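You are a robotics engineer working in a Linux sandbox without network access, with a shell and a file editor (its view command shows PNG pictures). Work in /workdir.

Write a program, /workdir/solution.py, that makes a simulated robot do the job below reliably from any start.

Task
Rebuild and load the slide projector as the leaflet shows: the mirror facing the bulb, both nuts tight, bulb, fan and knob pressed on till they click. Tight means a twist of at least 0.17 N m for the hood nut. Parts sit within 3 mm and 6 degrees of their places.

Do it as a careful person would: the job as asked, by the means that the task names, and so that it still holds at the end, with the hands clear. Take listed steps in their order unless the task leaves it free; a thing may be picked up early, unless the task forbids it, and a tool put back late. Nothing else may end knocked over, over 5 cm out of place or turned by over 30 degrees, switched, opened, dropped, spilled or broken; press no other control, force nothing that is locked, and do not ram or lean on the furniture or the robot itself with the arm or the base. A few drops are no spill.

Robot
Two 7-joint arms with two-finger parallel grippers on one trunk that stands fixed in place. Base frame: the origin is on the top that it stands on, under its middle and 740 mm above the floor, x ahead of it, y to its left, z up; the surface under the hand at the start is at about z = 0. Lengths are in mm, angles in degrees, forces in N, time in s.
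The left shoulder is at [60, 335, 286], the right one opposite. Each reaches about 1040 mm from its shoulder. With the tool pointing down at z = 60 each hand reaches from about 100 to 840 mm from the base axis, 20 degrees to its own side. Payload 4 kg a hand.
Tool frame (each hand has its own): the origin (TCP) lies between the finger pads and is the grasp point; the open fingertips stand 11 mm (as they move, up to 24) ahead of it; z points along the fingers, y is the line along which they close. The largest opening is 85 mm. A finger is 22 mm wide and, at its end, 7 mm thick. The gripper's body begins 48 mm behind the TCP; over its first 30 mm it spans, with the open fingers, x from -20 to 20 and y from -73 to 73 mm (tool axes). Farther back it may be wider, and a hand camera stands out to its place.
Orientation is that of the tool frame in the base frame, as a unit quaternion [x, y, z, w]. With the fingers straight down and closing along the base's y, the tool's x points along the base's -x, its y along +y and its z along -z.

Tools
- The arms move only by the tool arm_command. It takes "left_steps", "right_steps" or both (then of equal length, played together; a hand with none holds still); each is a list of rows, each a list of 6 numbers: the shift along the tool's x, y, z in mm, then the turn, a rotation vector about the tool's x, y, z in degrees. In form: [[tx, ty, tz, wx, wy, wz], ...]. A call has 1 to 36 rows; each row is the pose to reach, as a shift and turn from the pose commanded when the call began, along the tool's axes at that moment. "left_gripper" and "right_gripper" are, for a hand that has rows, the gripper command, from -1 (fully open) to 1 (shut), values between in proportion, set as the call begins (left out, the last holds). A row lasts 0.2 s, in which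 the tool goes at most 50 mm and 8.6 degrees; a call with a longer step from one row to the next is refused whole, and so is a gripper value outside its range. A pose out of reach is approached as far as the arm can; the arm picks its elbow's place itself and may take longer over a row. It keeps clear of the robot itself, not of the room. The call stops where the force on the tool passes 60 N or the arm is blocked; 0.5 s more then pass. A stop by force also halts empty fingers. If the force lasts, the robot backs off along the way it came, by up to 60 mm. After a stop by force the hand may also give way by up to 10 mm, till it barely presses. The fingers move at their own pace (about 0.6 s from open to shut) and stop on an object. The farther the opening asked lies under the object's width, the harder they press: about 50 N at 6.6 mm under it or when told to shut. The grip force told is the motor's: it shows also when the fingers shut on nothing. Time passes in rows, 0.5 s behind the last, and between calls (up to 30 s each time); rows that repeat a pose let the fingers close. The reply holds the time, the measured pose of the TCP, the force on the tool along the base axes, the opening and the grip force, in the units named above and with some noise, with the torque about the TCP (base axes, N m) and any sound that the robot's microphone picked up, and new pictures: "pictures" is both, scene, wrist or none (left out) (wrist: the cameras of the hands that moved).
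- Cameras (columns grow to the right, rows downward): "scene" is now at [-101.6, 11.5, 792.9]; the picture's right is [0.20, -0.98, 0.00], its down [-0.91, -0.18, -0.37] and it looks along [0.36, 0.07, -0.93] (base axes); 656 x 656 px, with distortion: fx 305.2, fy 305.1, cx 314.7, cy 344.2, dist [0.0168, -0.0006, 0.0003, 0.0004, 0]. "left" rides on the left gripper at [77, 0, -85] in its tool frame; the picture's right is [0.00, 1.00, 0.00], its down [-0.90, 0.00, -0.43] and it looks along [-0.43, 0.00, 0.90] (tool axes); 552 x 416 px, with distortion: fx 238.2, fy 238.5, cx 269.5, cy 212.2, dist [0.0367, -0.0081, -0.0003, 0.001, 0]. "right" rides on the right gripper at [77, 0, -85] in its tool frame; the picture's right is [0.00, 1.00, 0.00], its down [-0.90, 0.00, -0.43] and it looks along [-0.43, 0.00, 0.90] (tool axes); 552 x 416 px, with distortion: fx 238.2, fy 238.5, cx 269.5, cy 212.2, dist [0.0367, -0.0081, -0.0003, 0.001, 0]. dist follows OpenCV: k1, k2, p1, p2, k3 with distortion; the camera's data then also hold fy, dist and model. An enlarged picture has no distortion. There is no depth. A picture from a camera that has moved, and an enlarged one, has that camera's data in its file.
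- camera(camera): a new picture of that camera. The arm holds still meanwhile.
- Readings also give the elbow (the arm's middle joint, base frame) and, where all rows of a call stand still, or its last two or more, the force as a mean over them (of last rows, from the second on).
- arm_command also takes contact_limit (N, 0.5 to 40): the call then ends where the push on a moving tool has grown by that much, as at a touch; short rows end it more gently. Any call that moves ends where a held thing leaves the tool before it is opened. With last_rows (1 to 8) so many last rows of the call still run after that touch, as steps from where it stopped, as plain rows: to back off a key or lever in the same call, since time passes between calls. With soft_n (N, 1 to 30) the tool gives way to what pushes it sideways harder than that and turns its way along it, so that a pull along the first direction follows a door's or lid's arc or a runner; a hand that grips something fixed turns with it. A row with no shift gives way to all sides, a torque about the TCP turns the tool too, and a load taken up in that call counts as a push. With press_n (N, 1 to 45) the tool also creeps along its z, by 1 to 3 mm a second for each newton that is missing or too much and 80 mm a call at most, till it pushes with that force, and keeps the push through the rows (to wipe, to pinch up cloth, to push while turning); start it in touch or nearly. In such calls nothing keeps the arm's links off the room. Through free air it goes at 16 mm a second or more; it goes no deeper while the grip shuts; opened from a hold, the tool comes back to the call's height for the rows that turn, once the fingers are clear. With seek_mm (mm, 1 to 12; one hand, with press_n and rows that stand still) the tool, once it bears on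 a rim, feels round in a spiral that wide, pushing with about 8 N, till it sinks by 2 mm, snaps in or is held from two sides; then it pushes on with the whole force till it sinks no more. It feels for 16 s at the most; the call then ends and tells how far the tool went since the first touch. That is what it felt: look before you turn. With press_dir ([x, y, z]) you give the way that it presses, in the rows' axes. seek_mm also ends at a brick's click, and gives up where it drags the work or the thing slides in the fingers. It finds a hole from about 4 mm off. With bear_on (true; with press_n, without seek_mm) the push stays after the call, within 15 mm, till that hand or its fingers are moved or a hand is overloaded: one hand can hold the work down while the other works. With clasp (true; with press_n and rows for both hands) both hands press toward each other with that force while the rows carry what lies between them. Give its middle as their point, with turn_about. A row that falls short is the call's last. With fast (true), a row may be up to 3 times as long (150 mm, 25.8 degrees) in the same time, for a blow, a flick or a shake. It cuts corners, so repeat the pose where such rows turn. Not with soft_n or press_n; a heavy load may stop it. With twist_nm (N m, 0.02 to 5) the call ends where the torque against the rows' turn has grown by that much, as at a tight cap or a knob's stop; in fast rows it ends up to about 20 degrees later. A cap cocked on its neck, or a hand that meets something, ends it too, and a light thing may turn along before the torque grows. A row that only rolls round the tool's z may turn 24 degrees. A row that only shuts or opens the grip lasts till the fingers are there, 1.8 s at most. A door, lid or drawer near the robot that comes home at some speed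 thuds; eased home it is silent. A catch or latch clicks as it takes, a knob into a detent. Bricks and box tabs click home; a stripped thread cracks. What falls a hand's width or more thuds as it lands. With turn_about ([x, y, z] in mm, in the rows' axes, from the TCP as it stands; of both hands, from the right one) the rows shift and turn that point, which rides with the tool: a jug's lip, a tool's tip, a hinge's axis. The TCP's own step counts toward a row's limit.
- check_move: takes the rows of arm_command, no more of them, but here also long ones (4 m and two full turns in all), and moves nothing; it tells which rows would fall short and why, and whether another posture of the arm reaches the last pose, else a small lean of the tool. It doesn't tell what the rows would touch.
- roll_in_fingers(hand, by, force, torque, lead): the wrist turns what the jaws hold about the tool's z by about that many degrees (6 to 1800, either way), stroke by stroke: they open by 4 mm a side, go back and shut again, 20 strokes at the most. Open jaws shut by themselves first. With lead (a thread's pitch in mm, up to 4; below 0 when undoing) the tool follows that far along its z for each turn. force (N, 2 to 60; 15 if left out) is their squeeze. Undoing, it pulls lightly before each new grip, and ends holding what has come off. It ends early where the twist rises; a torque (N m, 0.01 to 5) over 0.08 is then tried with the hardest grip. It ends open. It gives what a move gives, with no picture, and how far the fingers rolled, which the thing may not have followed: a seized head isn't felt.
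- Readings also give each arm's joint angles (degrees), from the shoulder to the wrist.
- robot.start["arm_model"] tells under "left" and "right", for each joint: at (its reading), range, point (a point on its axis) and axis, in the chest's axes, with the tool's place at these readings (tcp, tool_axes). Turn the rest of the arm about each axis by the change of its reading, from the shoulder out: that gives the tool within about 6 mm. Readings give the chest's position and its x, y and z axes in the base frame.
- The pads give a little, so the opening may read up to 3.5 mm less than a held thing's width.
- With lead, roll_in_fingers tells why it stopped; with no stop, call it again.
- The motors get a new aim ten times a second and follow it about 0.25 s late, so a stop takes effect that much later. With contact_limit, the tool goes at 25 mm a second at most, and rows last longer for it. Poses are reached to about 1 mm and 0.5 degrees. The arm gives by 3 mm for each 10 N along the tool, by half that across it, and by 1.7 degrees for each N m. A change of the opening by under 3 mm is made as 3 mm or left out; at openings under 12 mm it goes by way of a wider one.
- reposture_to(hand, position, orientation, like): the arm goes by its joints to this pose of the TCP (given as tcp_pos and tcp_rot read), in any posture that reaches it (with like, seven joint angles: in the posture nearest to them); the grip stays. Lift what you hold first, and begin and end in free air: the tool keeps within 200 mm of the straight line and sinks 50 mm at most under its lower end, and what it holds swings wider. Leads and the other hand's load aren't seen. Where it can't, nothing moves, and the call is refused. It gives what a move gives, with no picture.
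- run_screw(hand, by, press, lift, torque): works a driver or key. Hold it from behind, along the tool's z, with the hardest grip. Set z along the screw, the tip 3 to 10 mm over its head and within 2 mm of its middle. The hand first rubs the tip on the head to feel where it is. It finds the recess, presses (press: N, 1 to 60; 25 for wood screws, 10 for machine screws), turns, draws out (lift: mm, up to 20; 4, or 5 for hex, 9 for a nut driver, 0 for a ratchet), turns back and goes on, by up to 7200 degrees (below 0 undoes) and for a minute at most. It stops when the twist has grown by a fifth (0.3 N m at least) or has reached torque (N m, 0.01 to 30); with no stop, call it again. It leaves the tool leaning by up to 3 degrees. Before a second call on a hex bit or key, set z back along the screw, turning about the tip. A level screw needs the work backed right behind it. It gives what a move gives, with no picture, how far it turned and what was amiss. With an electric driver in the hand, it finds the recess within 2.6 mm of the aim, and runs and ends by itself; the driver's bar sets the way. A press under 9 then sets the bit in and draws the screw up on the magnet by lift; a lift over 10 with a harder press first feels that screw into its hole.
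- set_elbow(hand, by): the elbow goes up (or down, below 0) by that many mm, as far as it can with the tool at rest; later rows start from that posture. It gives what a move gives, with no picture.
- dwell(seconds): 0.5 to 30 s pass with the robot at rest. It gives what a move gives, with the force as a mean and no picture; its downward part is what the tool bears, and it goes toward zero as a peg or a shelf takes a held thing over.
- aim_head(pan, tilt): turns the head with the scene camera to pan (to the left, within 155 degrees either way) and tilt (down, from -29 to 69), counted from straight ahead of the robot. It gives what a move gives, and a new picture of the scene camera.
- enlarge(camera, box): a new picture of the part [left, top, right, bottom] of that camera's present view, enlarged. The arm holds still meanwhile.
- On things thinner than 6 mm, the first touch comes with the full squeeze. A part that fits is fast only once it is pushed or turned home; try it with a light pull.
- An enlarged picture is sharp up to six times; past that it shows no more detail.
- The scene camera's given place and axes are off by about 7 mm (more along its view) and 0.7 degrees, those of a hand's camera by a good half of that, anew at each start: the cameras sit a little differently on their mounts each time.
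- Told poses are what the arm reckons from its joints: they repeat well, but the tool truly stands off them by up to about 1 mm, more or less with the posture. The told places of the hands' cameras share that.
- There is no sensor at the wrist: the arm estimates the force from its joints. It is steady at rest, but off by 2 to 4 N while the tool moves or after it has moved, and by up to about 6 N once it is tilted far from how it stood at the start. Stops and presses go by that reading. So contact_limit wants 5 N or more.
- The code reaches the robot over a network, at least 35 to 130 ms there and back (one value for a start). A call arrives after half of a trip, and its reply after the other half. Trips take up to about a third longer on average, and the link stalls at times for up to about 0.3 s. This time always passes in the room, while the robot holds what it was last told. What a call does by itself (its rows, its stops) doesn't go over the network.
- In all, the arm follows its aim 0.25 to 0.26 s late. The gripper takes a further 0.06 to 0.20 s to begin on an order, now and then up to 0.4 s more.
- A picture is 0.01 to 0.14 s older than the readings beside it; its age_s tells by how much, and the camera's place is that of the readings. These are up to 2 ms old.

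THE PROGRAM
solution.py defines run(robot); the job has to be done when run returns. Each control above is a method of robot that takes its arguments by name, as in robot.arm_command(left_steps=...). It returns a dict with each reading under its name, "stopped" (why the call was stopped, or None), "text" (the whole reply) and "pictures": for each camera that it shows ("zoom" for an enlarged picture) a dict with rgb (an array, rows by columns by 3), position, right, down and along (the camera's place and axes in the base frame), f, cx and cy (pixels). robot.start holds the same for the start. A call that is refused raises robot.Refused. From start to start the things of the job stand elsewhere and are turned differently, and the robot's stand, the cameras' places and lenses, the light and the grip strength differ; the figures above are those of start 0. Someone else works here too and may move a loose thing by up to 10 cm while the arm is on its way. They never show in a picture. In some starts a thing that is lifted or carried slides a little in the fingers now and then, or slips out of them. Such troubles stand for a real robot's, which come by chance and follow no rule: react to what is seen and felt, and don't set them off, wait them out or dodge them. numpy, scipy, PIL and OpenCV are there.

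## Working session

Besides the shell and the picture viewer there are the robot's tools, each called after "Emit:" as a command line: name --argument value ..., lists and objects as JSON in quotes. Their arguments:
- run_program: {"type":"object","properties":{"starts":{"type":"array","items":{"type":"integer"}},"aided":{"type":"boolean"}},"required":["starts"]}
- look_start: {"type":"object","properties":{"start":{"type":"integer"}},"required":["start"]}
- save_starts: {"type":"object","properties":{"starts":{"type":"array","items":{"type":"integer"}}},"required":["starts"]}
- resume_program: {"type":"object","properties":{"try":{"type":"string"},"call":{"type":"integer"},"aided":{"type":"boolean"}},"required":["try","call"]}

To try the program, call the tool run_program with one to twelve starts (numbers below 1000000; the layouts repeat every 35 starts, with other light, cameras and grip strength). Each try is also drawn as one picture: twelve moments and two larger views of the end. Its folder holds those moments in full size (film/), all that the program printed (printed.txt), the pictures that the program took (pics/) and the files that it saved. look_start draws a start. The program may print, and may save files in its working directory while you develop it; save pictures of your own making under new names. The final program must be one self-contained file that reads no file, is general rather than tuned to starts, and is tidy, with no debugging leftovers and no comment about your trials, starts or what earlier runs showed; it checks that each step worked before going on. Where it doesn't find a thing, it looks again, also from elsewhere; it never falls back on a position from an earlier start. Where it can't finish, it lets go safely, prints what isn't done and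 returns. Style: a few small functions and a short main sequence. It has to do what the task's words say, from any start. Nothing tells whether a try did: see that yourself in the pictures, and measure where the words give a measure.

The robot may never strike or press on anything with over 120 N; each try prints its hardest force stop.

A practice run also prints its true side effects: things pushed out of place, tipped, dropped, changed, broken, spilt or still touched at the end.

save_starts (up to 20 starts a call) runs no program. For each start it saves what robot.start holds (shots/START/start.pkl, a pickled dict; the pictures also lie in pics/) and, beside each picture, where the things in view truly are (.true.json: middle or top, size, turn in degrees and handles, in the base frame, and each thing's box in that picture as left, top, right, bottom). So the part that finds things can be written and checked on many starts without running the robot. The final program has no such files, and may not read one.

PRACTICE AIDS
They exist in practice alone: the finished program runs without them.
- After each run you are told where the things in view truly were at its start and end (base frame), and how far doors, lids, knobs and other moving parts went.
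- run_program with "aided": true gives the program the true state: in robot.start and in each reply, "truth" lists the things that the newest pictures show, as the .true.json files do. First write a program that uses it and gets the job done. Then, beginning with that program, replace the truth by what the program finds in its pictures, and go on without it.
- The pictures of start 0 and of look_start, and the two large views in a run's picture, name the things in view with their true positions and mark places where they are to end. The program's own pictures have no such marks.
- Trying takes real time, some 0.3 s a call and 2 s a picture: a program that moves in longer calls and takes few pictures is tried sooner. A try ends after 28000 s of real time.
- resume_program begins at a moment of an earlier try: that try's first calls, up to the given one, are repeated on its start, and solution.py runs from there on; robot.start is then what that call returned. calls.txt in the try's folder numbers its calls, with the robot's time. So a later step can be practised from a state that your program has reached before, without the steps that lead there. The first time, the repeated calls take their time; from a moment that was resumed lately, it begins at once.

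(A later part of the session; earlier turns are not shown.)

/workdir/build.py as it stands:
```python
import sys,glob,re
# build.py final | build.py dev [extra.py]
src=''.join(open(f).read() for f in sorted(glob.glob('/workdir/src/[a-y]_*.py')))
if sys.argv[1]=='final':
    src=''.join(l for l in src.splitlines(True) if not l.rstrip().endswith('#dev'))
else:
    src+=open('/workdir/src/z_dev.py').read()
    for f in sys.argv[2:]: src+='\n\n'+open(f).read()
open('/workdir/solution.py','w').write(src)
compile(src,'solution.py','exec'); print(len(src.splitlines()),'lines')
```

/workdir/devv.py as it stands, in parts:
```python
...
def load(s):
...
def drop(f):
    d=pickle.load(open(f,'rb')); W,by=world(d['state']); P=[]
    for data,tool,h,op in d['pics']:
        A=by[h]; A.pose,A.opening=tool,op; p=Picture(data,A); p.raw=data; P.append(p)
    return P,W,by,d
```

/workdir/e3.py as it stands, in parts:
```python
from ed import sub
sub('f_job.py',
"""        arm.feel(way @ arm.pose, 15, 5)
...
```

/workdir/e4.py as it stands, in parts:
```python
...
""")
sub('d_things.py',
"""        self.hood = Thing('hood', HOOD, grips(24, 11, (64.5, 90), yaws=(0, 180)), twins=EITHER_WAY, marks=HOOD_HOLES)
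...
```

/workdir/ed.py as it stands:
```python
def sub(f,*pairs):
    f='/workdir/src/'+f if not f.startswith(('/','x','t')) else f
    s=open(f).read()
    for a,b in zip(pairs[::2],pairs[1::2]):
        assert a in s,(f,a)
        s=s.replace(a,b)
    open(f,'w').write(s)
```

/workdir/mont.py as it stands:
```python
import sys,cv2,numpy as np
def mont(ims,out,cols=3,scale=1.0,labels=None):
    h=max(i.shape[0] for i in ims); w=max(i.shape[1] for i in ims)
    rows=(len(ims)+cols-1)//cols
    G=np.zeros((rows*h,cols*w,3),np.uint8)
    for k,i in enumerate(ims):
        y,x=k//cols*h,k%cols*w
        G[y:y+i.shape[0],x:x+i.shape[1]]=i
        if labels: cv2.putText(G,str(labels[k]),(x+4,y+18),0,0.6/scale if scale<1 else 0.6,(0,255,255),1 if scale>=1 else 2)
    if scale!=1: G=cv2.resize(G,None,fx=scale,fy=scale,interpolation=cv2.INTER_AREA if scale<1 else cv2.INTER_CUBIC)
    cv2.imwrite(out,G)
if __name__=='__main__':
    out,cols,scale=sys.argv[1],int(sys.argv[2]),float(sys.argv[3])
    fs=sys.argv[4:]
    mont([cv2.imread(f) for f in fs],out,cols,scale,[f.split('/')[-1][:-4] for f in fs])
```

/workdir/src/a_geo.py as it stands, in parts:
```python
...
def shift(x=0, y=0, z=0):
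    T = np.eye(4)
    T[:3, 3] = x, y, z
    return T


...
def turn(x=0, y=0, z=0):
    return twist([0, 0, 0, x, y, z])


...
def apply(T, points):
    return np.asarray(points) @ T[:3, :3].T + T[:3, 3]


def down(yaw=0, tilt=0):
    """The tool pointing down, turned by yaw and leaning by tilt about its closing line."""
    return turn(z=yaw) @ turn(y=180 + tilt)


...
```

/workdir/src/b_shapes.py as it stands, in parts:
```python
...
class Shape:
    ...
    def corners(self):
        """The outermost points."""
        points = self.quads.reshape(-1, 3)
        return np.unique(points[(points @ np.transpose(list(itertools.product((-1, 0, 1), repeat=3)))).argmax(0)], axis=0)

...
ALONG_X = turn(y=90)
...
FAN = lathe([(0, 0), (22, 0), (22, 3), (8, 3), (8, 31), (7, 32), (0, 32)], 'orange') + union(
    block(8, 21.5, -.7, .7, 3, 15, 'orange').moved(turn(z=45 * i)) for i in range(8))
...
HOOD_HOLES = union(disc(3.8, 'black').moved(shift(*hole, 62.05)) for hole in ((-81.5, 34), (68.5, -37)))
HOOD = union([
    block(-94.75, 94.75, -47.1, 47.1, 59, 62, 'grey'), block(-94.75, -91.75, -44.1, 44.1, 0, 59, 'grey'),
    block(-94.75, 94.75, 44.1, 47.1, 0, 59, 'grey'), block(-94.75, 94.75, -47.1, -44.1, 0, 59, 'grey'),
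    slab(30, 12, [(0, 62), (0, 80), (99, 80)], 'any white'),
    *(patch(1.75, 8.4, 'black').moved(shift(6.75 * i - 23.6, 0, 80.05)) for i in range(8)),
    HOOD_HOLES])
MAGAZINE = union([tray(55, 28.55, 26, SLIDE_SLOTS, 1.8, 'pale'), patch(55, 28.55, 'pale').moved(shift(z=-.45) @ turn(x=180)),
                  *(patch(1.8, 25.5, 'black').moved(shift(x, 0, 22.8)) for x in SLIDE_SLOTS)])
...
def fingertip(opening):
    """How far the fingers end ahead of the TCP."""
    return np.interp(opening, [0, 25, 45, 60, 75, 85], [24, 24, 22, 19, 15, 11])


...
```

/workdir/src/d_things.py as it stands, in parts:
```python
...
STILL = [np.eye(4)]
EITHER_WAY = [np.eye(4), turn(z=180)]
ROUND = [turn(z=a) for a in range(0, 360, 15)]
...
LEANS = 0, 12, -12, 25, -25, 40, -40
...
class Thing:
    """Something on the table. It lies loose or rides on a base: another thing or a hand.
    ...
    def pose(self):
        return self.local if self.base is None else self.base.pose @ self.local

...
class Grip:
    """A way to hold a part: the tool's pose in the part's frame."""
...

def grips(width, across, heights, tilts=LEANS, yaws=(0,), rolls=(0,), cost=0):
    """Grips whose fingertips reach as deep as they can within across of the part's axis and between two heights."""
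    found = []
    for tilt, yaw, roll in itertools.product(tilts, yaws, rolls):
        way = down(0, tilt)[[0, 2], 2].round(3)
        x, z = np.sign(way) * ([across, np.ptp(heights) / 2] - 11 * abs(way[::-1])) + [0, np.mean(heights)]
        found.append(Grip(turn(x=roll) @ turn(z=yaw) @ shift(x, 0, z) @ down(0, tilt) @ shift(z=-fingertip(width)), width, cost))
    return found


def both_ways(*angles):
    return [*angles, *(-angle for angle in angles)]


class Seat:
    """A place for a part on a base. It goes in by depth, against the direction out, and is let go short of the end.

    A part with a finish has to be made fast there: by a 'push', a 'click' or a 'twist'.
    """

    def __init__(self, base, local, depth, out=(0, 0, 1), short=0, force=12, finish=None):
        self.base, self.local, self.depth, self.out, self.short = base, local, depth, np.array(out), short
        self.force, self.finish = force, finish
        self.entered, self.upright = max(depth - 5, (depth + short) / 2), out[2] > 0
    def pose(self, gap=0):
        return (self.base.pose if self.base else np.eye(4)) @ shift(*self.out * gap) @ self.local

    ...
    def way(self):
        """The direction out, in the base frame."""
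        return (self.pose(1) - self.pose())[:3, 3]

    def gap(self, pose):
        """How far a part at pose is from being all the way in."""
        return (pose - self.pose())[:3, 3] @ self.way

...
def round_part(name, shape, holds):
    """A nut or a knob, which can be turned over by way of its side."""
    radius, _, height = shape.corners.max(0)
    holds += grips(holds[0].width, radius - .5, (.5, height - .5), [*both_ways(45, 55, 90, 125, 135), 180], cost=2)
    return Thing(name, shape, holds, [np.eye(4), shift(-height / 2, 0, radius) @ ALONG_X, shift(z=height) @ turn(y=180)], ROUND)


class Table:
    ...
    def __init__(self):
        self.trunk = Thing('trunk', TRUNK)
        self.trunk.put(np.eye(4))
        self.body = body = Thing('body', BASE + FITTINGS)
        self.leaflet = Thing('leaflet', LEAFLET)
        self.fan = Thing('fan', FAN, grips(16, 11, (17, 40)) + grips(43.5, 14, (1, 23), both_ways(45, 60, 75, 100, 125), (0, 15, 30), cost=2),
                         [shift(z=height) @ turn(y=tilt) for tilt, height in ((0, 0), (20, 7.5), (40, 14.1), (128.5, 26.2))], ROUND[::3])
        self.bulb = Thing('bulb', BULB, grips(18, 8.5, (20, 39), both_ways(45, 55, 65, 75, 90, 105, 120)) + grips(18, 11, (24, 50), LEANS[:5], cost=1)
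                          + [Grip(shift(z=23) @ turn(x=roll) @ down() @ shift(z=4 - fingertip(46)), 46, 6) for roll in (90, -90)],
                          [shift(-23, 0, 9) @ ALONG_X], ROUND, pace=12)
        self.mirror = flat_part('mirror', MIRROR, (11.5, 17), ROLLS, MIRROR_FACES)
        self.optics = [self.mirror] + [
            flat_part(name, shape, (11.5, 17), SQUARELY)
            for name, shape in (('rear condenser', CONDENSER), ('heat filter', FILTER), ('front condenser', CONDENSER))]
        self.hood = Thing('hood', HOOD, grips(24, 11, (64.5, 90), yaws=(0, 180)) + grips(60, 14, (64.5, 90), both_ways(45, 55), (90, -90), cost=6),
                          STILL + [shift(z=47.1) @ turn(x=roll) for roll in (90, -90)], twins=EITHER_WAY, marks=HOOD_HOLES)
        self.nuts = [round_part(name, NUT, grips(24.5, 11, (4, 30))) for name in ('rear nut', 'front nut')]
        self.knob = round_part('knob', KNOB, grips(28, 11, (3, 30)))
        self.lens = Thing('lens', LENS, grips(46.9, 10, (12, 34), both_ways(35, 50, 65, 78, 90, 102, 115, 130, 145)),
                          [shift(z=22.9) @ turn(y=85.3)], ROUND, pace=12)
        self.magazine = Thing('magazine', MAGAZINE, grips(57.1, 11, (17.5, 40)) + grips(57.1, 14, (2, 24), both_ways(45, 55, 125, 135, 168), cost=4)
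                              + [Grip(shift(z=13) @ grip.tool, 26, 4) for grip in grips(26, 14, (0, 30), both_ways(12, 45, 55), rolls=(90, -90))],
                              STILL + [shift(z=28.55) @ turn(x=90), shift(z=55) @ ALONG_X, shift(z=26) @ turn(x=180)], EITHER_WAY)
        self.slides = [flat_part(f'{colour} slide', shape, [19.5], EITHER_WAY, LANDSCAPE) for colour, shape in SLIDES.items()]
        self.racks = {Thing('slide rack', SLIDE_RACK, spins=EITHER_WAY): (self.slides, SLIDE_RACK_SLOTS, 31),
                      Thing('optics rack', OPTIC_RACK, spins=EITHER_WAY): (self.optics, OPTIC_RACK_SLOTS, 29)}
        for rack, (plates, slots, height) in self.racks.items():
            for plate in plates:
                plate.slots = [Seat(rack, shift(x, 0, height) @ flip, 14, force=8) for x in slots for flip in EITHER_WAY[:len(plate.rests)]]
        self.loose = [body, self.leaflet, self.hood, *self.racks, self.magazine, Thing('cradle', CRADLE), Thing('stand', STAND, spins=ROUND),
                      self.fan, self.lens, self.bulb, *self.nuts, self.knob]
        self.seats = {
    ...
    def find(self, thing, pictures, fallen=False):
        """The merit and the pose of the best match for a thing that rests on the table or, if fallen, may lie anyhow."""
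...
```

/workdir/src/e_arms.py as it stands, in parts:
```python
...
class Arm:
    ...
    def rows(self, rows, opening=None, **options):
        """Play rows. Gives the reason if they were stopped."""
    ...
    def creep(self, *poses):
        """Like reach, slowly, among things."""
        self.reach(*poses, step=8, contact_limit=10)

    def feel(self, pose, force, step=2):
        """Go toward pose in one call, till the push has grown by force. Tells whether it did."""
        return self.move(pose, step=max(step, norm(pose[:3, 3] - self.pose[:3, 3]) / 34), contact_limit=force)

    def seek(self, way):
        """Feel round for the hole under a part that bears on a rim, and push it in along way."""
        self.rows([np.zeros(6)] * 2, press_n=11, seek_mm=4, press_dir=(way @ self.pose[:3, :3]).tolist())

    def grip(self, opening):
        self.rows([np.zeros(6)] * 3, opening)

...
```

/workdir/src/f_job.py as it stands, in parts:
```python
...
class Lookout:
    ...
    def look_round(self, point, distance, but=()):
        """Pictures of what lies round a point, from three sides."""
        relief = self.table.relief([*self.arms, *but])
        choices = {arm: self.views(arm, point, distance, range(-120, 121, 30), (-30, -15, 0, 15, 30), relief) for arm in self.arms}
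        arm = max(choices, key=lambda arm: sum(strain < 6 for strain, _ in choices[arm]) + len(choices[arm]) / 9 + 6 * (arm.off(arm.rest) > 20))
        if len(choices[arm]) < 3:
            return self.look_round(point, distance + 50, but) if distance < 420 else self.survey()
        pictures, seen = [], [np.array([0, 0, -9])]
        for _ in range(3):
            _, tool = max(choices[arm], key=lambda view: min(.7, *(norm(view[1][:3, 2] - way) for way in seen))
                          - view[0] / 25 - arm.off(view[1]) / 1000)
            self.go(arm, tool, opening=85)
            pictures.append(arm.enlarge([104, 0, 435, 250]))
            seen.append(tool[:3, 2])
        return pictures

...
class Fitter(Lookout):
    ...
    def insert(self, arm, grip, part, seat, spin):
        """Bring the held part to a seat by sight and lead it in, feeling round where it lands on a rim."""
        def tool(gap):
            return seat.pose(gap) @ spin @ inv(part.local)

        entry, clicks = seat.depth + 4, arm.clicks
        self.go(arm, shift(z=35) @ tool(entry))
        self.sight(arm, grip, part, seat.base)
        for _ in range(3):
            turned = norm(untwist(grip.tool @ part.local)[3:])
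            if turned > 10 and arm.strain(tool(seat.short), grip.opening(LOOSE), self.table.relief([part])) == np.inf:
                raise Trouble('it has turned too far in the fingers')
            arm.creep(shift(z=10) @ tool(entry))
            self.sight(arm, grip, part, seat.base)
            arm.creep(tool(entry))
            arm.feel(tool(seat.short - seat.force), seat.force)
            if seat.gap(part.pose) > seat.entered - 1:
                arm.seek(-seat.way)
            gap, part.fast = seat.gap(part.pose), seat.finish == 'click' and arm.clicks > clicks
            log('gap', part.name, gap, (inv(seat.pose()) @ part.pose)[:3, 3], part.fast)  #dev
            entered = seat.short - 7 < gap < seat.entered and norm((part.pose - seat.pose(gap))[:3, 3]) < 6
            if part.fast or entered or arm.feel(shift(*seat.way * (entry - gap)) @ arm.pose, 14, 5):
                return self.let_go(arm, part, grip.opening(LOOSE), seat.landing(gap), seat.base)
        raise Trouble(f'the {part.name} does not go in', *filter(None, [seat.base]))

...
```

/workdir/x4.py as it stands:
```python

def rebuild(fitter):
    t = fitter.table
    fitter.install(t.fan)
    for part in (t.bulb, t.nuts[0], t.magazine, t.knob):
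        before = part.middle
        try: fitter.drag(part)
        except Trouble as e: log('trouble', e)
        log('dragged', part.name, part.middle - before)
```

View /workdir/tmp/m.jpg

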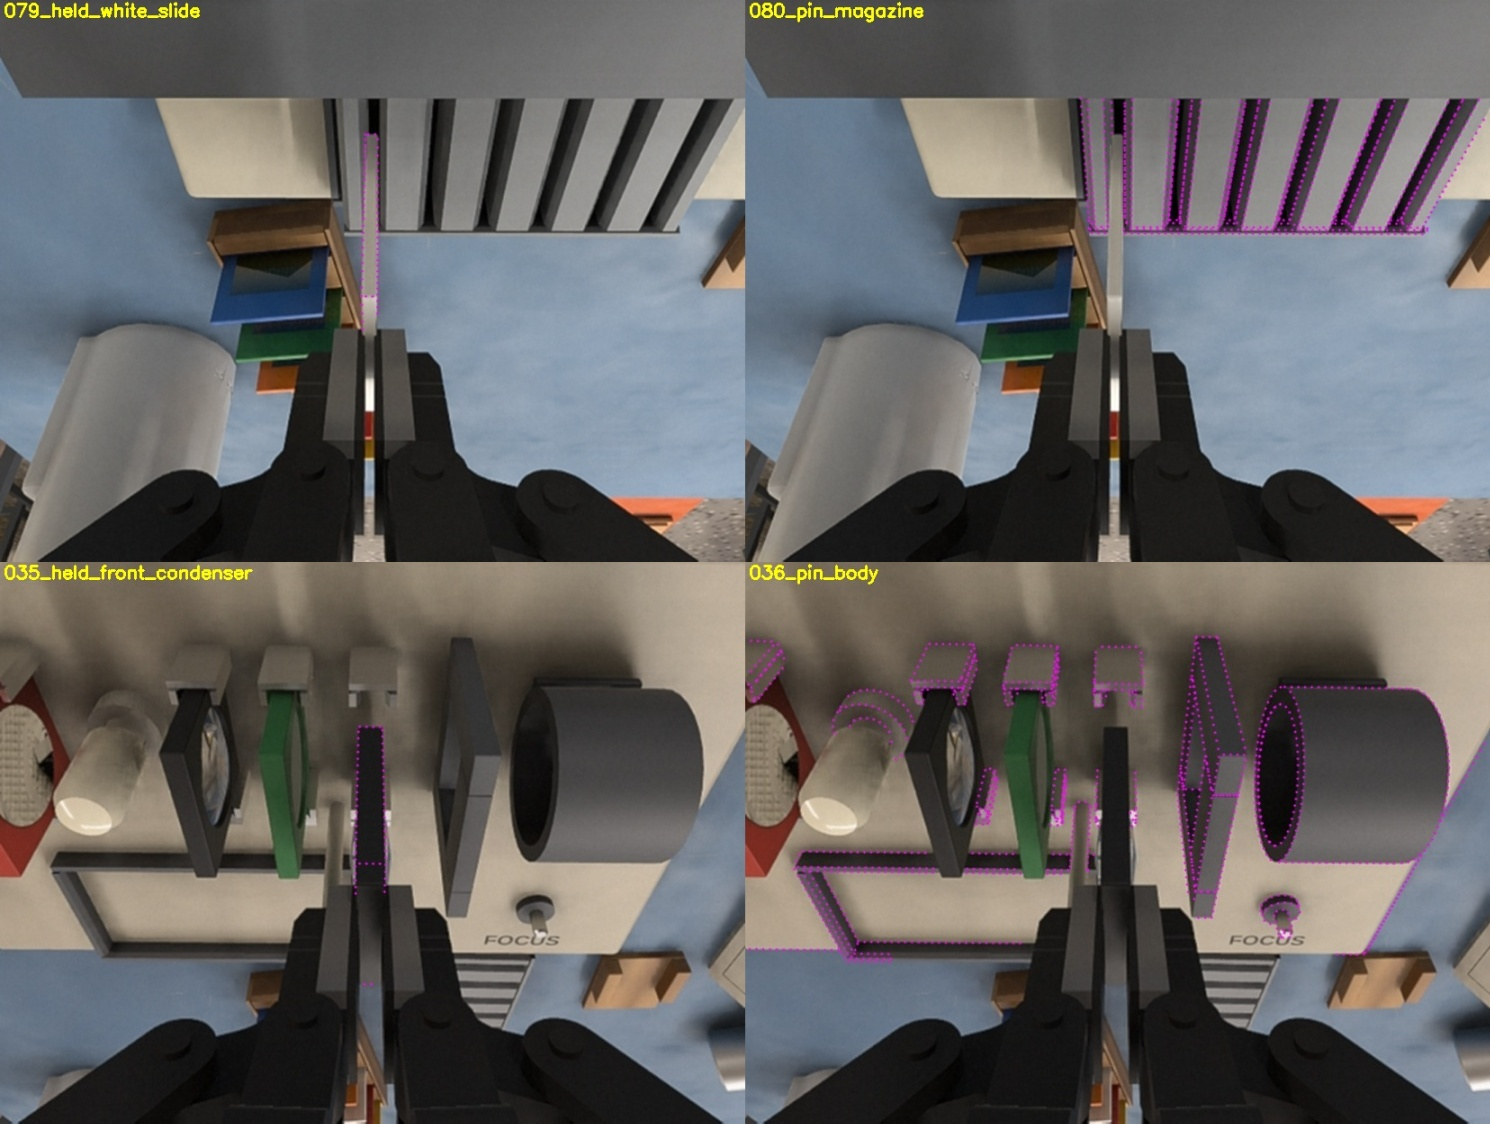

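```bash
cd /workdir; cat > e5.py <<'EOF'
from ed import sub
sub('e_arms.py',
'''        """Feel round for the hole under a part that bears on a rim, and push it in along way."""
        self.rows([np.zeros(6)] * 2, press_n=11, seek_mm=4, press_dir=(way @ self.pose[:3, :3]).tolist())
''', '''        """Feel round for the hole under a part that bears on a rim, and push it in along way. Tells whether it sank."""
        return 'it sank' in str(self.rows([np.zeros(6)] * 2, press_n=11, seek_mm=4, press_dir=(way @ self.pose[:3, :3]).tolist()))
''')
sub('f_job.py',
"""        def tool(gap):
            return seat.pose(gap) @ spin @ inv(part.local)
""", """        def tool(gap, aside=0):
            return seat.pose(gap) @ spin @ inv(part.local) @ shift(x=aside)
""",
"""        for _ in range(3):
            turned = norm""", """        for aside in (0, 1.3, -1.3):
            turned = norm""",
"""            arm.creep(tool(entry))
            arm.feel(tool(seat.short - seat.force), seat.force)
            if seat.gap(part.pose) > seat.entered - 1:
                arm.seek(-seat.way)
""", """            arm.creep(tool(entry, aside))
            arm.feel(tool(seat.short - seat.force, aside), seat.force)
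            sank = seat.gap(part.pose) < seat.entered - 1 or arm.seek(-seat.way)
""",
"entered = seat.short - 7 < gap < seat.entered and norm", "entered = seat.short - 7 < gap < (seat.entered if sank else seat.short + 2) and norm")
sub('d_things.py',
"""        self.hood = Thing('hood', HOOD, grips(24, 11, (64.5, 90), yaws=(0, 180)) + grips(60, 14, (64.5, 90), both_ways(45, 55), (90, -90), cost=6),
                          STILL + [shift(z=47.1) @ turn(x=roll) for roll in (90, -90)], twins=EITHER_WAY, marks=HOOD_HOLES)
""", """        self.hood = Thing('hood', HOOD, grips(24, 11, (64.5, 90), [*LEANS, 50, -50], (0, 180))
                          + grips(60, 14, (64.5, 90), both_ways(45, 55, 75), (90, -90), cost=6)
                          + [grip for y in (45.6, -45.6) for grip in grips(3, 14, (-20, 22), both_ways(130, 168), (0, 180), cost=6, centre=(0, y, 0))],
                          lying(HOOD, turn(x=90), turn(x=-90), turn(y=-90), turn(x=180), turn(x=153), turn(x=-153)),
                          twins=EITHER_WAY, marks=HOOD_HOLES)
""",
"""                              + [Grip(shift(z=13) @ grip.tool, 26, 4) for grip in grips(26, 14, (0, 30), both_ways(12, 45, 55), rolls=(90, -90))],
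                              STILL + [shift(z=28.55) @ turn(x=90), shift(z=55) @ ALONG_X, shift(z=26) @ turn(x=180)], EITHER_WAY)
""", """                              + grips(26, 14, (0, 30), both_ways(12, 45, 55), rolls=(90, -90), cost=4, centre=(0, 0, 13)),
                              lying(MAGAZINE, turn(x=90), ALONG_X, turn(x=180)), EITHER_WAY)
""",
"[shift(z=height) @ turn(y=tilt) for tilt, height in ((0, 0), (20, 7.5), (40, 14.1), (128.5, 26.2))], ROUND[::3])",
"lying(FAN, turn(y=20), turn(y=40), turn(y=128.5)), ROUND[::3])",
"def grips(width, across, heights, tilts=LEANS, yaws=(0,), rolls=(0,), cost=0):", "def grips(width, across, heights, tilts=LEANS, yaws=(0,), rolls=(0,), cost=0, centre=(0, 0, 0)):",
'''within across of the part's axis and between two heights."""''', '''within across of an axis through centre and between two heights."""''',
"        found.append(Grip(turn(x=roll) @ turn(z=yaw) @ shift(x, 0, z) @ down(0, tilt) @ shift(z=-fingertip(width)), width, cost))\n",
"        tips = shift(*centre) @ turn(x=roll) @ turn(z=yaw) @ shift(x, 0, z) @ down(0, tilt)\n        found.append(Grip(tips @ shift(z=-fingertip(width)), width, cost))\n",
'''class Seat:
''', '''def lying(shape, *turns):
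    """The poses of a shape on the table: upright, and tipped over by each of these turns."""
    return STILL + [shift(z=-apply(way, shape.quads)[..., 2].min()) @ way for way in turns]


class Seat:
''',
"""    radius, _, height = shape.corners.max(0)
""", """    radius, _, height = shape.corners.max(0)
""")
EOF
python3 e5.py; (OMP_NUM_THREADS=1 timeout 570 python3 t48.py 3 hood > tmp/o1.txt 2>&1 & OMP_NUM_THREADS=1 timeout 570 python3 t48.py 8 hood > tmp/o2.txt 2>&1; wait); cat tmp/o1.txt tmp/o2.txt | cut -c1-200
```

```text
hood up [0. 0. 1.] margin 47 ['0.2r1', '3.5r1']
hood up [-1.  0.  0.] margin 10 ['14.1r15* 1.1l0', '14.7l16* 0.4l0']
hood up [0. 1. 0.] margin 22 ['19.0r18* 0.2l0', '19.0r18* 0.2l0']
hood up [1. 0. 0.] margin 13 ['28.4r35* 11.6r9', '12.3r10* 0.4l0']
hood up [ 0. -1.  0.] margin 22 ['14.7l26', 'infl0']
hood up [ 0.    0.46 -0.89] margin 9 ['37.6r30* 13.0l14* 0.5r1', '49.4r33* 30.9l43* 12.0r13']
hood up [ 0.   -0.46 -0.89] margin 9 ['37.7r30* 13.0l14* 0.5r1', '37.7r30* 13.0l14* 0.5r1']
hood up [-0.  0. -1.] margin 13 ['42.5r33* 30.9l43* 12.0r13', '31.4r30* 13.0l14* 0.5r1']
hood up [0. 0. 1.] margin 47 ['4.2r5', '7.4r4* 0.6r0']
hood up [-1.  0.  0.] margin 10 ['13.8r15* 0.5l1', '45.1r42* 26.4l30* 8.1r6']
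hood up [0. 1. 0.] margin 22 ['20.3r18* 1.5l4', '17.9l25']
hood up [1. 0. 0.] margin 13 ['24.1r35* 7.4l17', '8.0r6']
hood up [ 0. -1.  0.] margin 22 ['23.6l26* 0.6r0', 'infl0']
hood up [ 0.    0.46 -0.89] margin 9 ['32.4l38* 8.0r6', '51.9r39* 26.8l38* 8.1r6']
hood up [ 0.   -0.46 -0.89] margin 9 ['34.3r30* 7.3l17', '34.9r30* 7.3l17']
hood up [-0.  0. -1.] margin 13 ['39.3r41* 27.0l38* 8.0r6', '28.0r30* 7.3l17']
```

```bash
cd /workdir; python3 - <<'EOF'
import pickle
d=pickle.load(open('runs/028_start12/dbg/073_locate_magazine.pkl','rb'))
print(d['state']['calls'], d['state']['things']['magazine'][0], d['state']['fast'])
pickle.dump(d['state'],open('tmp/st12.pkl','wb'))
EOF
cat > t49.py <<'EOF'
# find the overturned magazine in the pictures of 028_start12
from devv import *
for n in sys.argv[1:]:
    f=glob.glob(f'runs/028_start12/dbg/{int(n):03d}_locate*.pkl')[0]
    P,W,by,d=drop(f); t0=time.process_time(); m,pose=W.find(W.magazine,P,True)
    print(n,round(m,2),pose[:3,3].round(1),'up',pose[2,:3].round(2),round(time.process_time()-t0),flush=True)
EOF
(OMP_NUM_THREADS=1 python3 t49.py 73 74 76 79 86 97 > tmp/o1.txt 2>&1 & OMP_NUM_THREADS=1 python3 t49.py 103 111 113 116 119 126 > tmp/o2.txt 2>&1; wait); cat tmp/o1.txt tmp/o2.txt
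```

```text
382 None ['fan', 'lens', 'bulb', 'rear nut', 'front nut', 'knob', 'heat filter']
73 1.31 [305.4  77.3  74.1] up [-0.  0. -1.] 6
74 1.32 [305.4  76.8  73.9] up [-0.  0. -1.] 6
76 1.14 [319.1  51.9  72.7] up [-0.13 -0.01 -0.99] 6
79 1.2 [319.3  74.5  73.1] up [-0. -0. -1.] 6
86 1.13 [319.3  74.3  73.3] up [ 0.    0.01 -1.  ] 6
97 0.68 [324.3  51.3  66.3] up [ 0.  0. -1.] 6
103 1.21 [324.8  50.8  72.6] up [ 0.14  0.01 -0.99] 6
111 1.28 [291.8  53.9  71.9] up [-0.11 -0.04 -0.99] 5
113 1.04 [252.1  59.5  27.9] up [-0.01 -1.    0.01] 5
116 0.95 [177.6 102.7  27.1] up [-0.01 -1.   -0.  ] 5
119 1.39 [138.5 137.5  25.7] up [-0. -0. -1.] 5
126 1.39 [139.  138.5  25.7] up [-0. -0. -1.] 5
```

```bash
cd /workdir/src; ls; wc -l *.py | tail -30; cat x1.py; echo ----; cat x4.py; echo ----; cat g_main.py; cat build.py
```

```text
__pycache__
a_geo.py
b_shapes.py
c_vision.py
d_things.py
e_arms.py
f_job.py
g_main.py
z_dev.py
   95 a_geo.py
  217 b_shapes.py
  267 c_vision.py
  345 d_things.py
  166 e_arms.py
  434 f_job.py
   25 g_main.py
   99 z_dev.py
 1648 total
----
----


# ---------------------------------------------------------------- the job

def rebuild(fitter):
    """The leaflet's steps, in their order."""
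    table = fitter.table
    fitter.install(table.fan, table.bulb, table.mirror)
    fitter.review(table.mirror)
    fitter.install(*table.optics)
    fitter.review(*table.optics)
    fitter.install(table.hood, *table.nuts, table.knob, table.lens, table.magazine, *table.slides)
    fitter.review(table.magazine, *table.slides)
    fitter.review(table.knob, table.lens)


def run(robot):
    fitter = Fitter(robot)
    try:
        fitter.get_ready()
        rebuild(fitter)
    except Trouble as trouble:
        left = [part.name for part, seat in fitter.table.seats.items() if not seat.holds(part)]
        print(f'Stopped, as {trouble}. Not done: {", ".join(left)}.')
    fitter.stand_down()cat: x1.py: No such file or directory
cat: x4.py: No such file or directory
cat: build.py: No such file or directory
```

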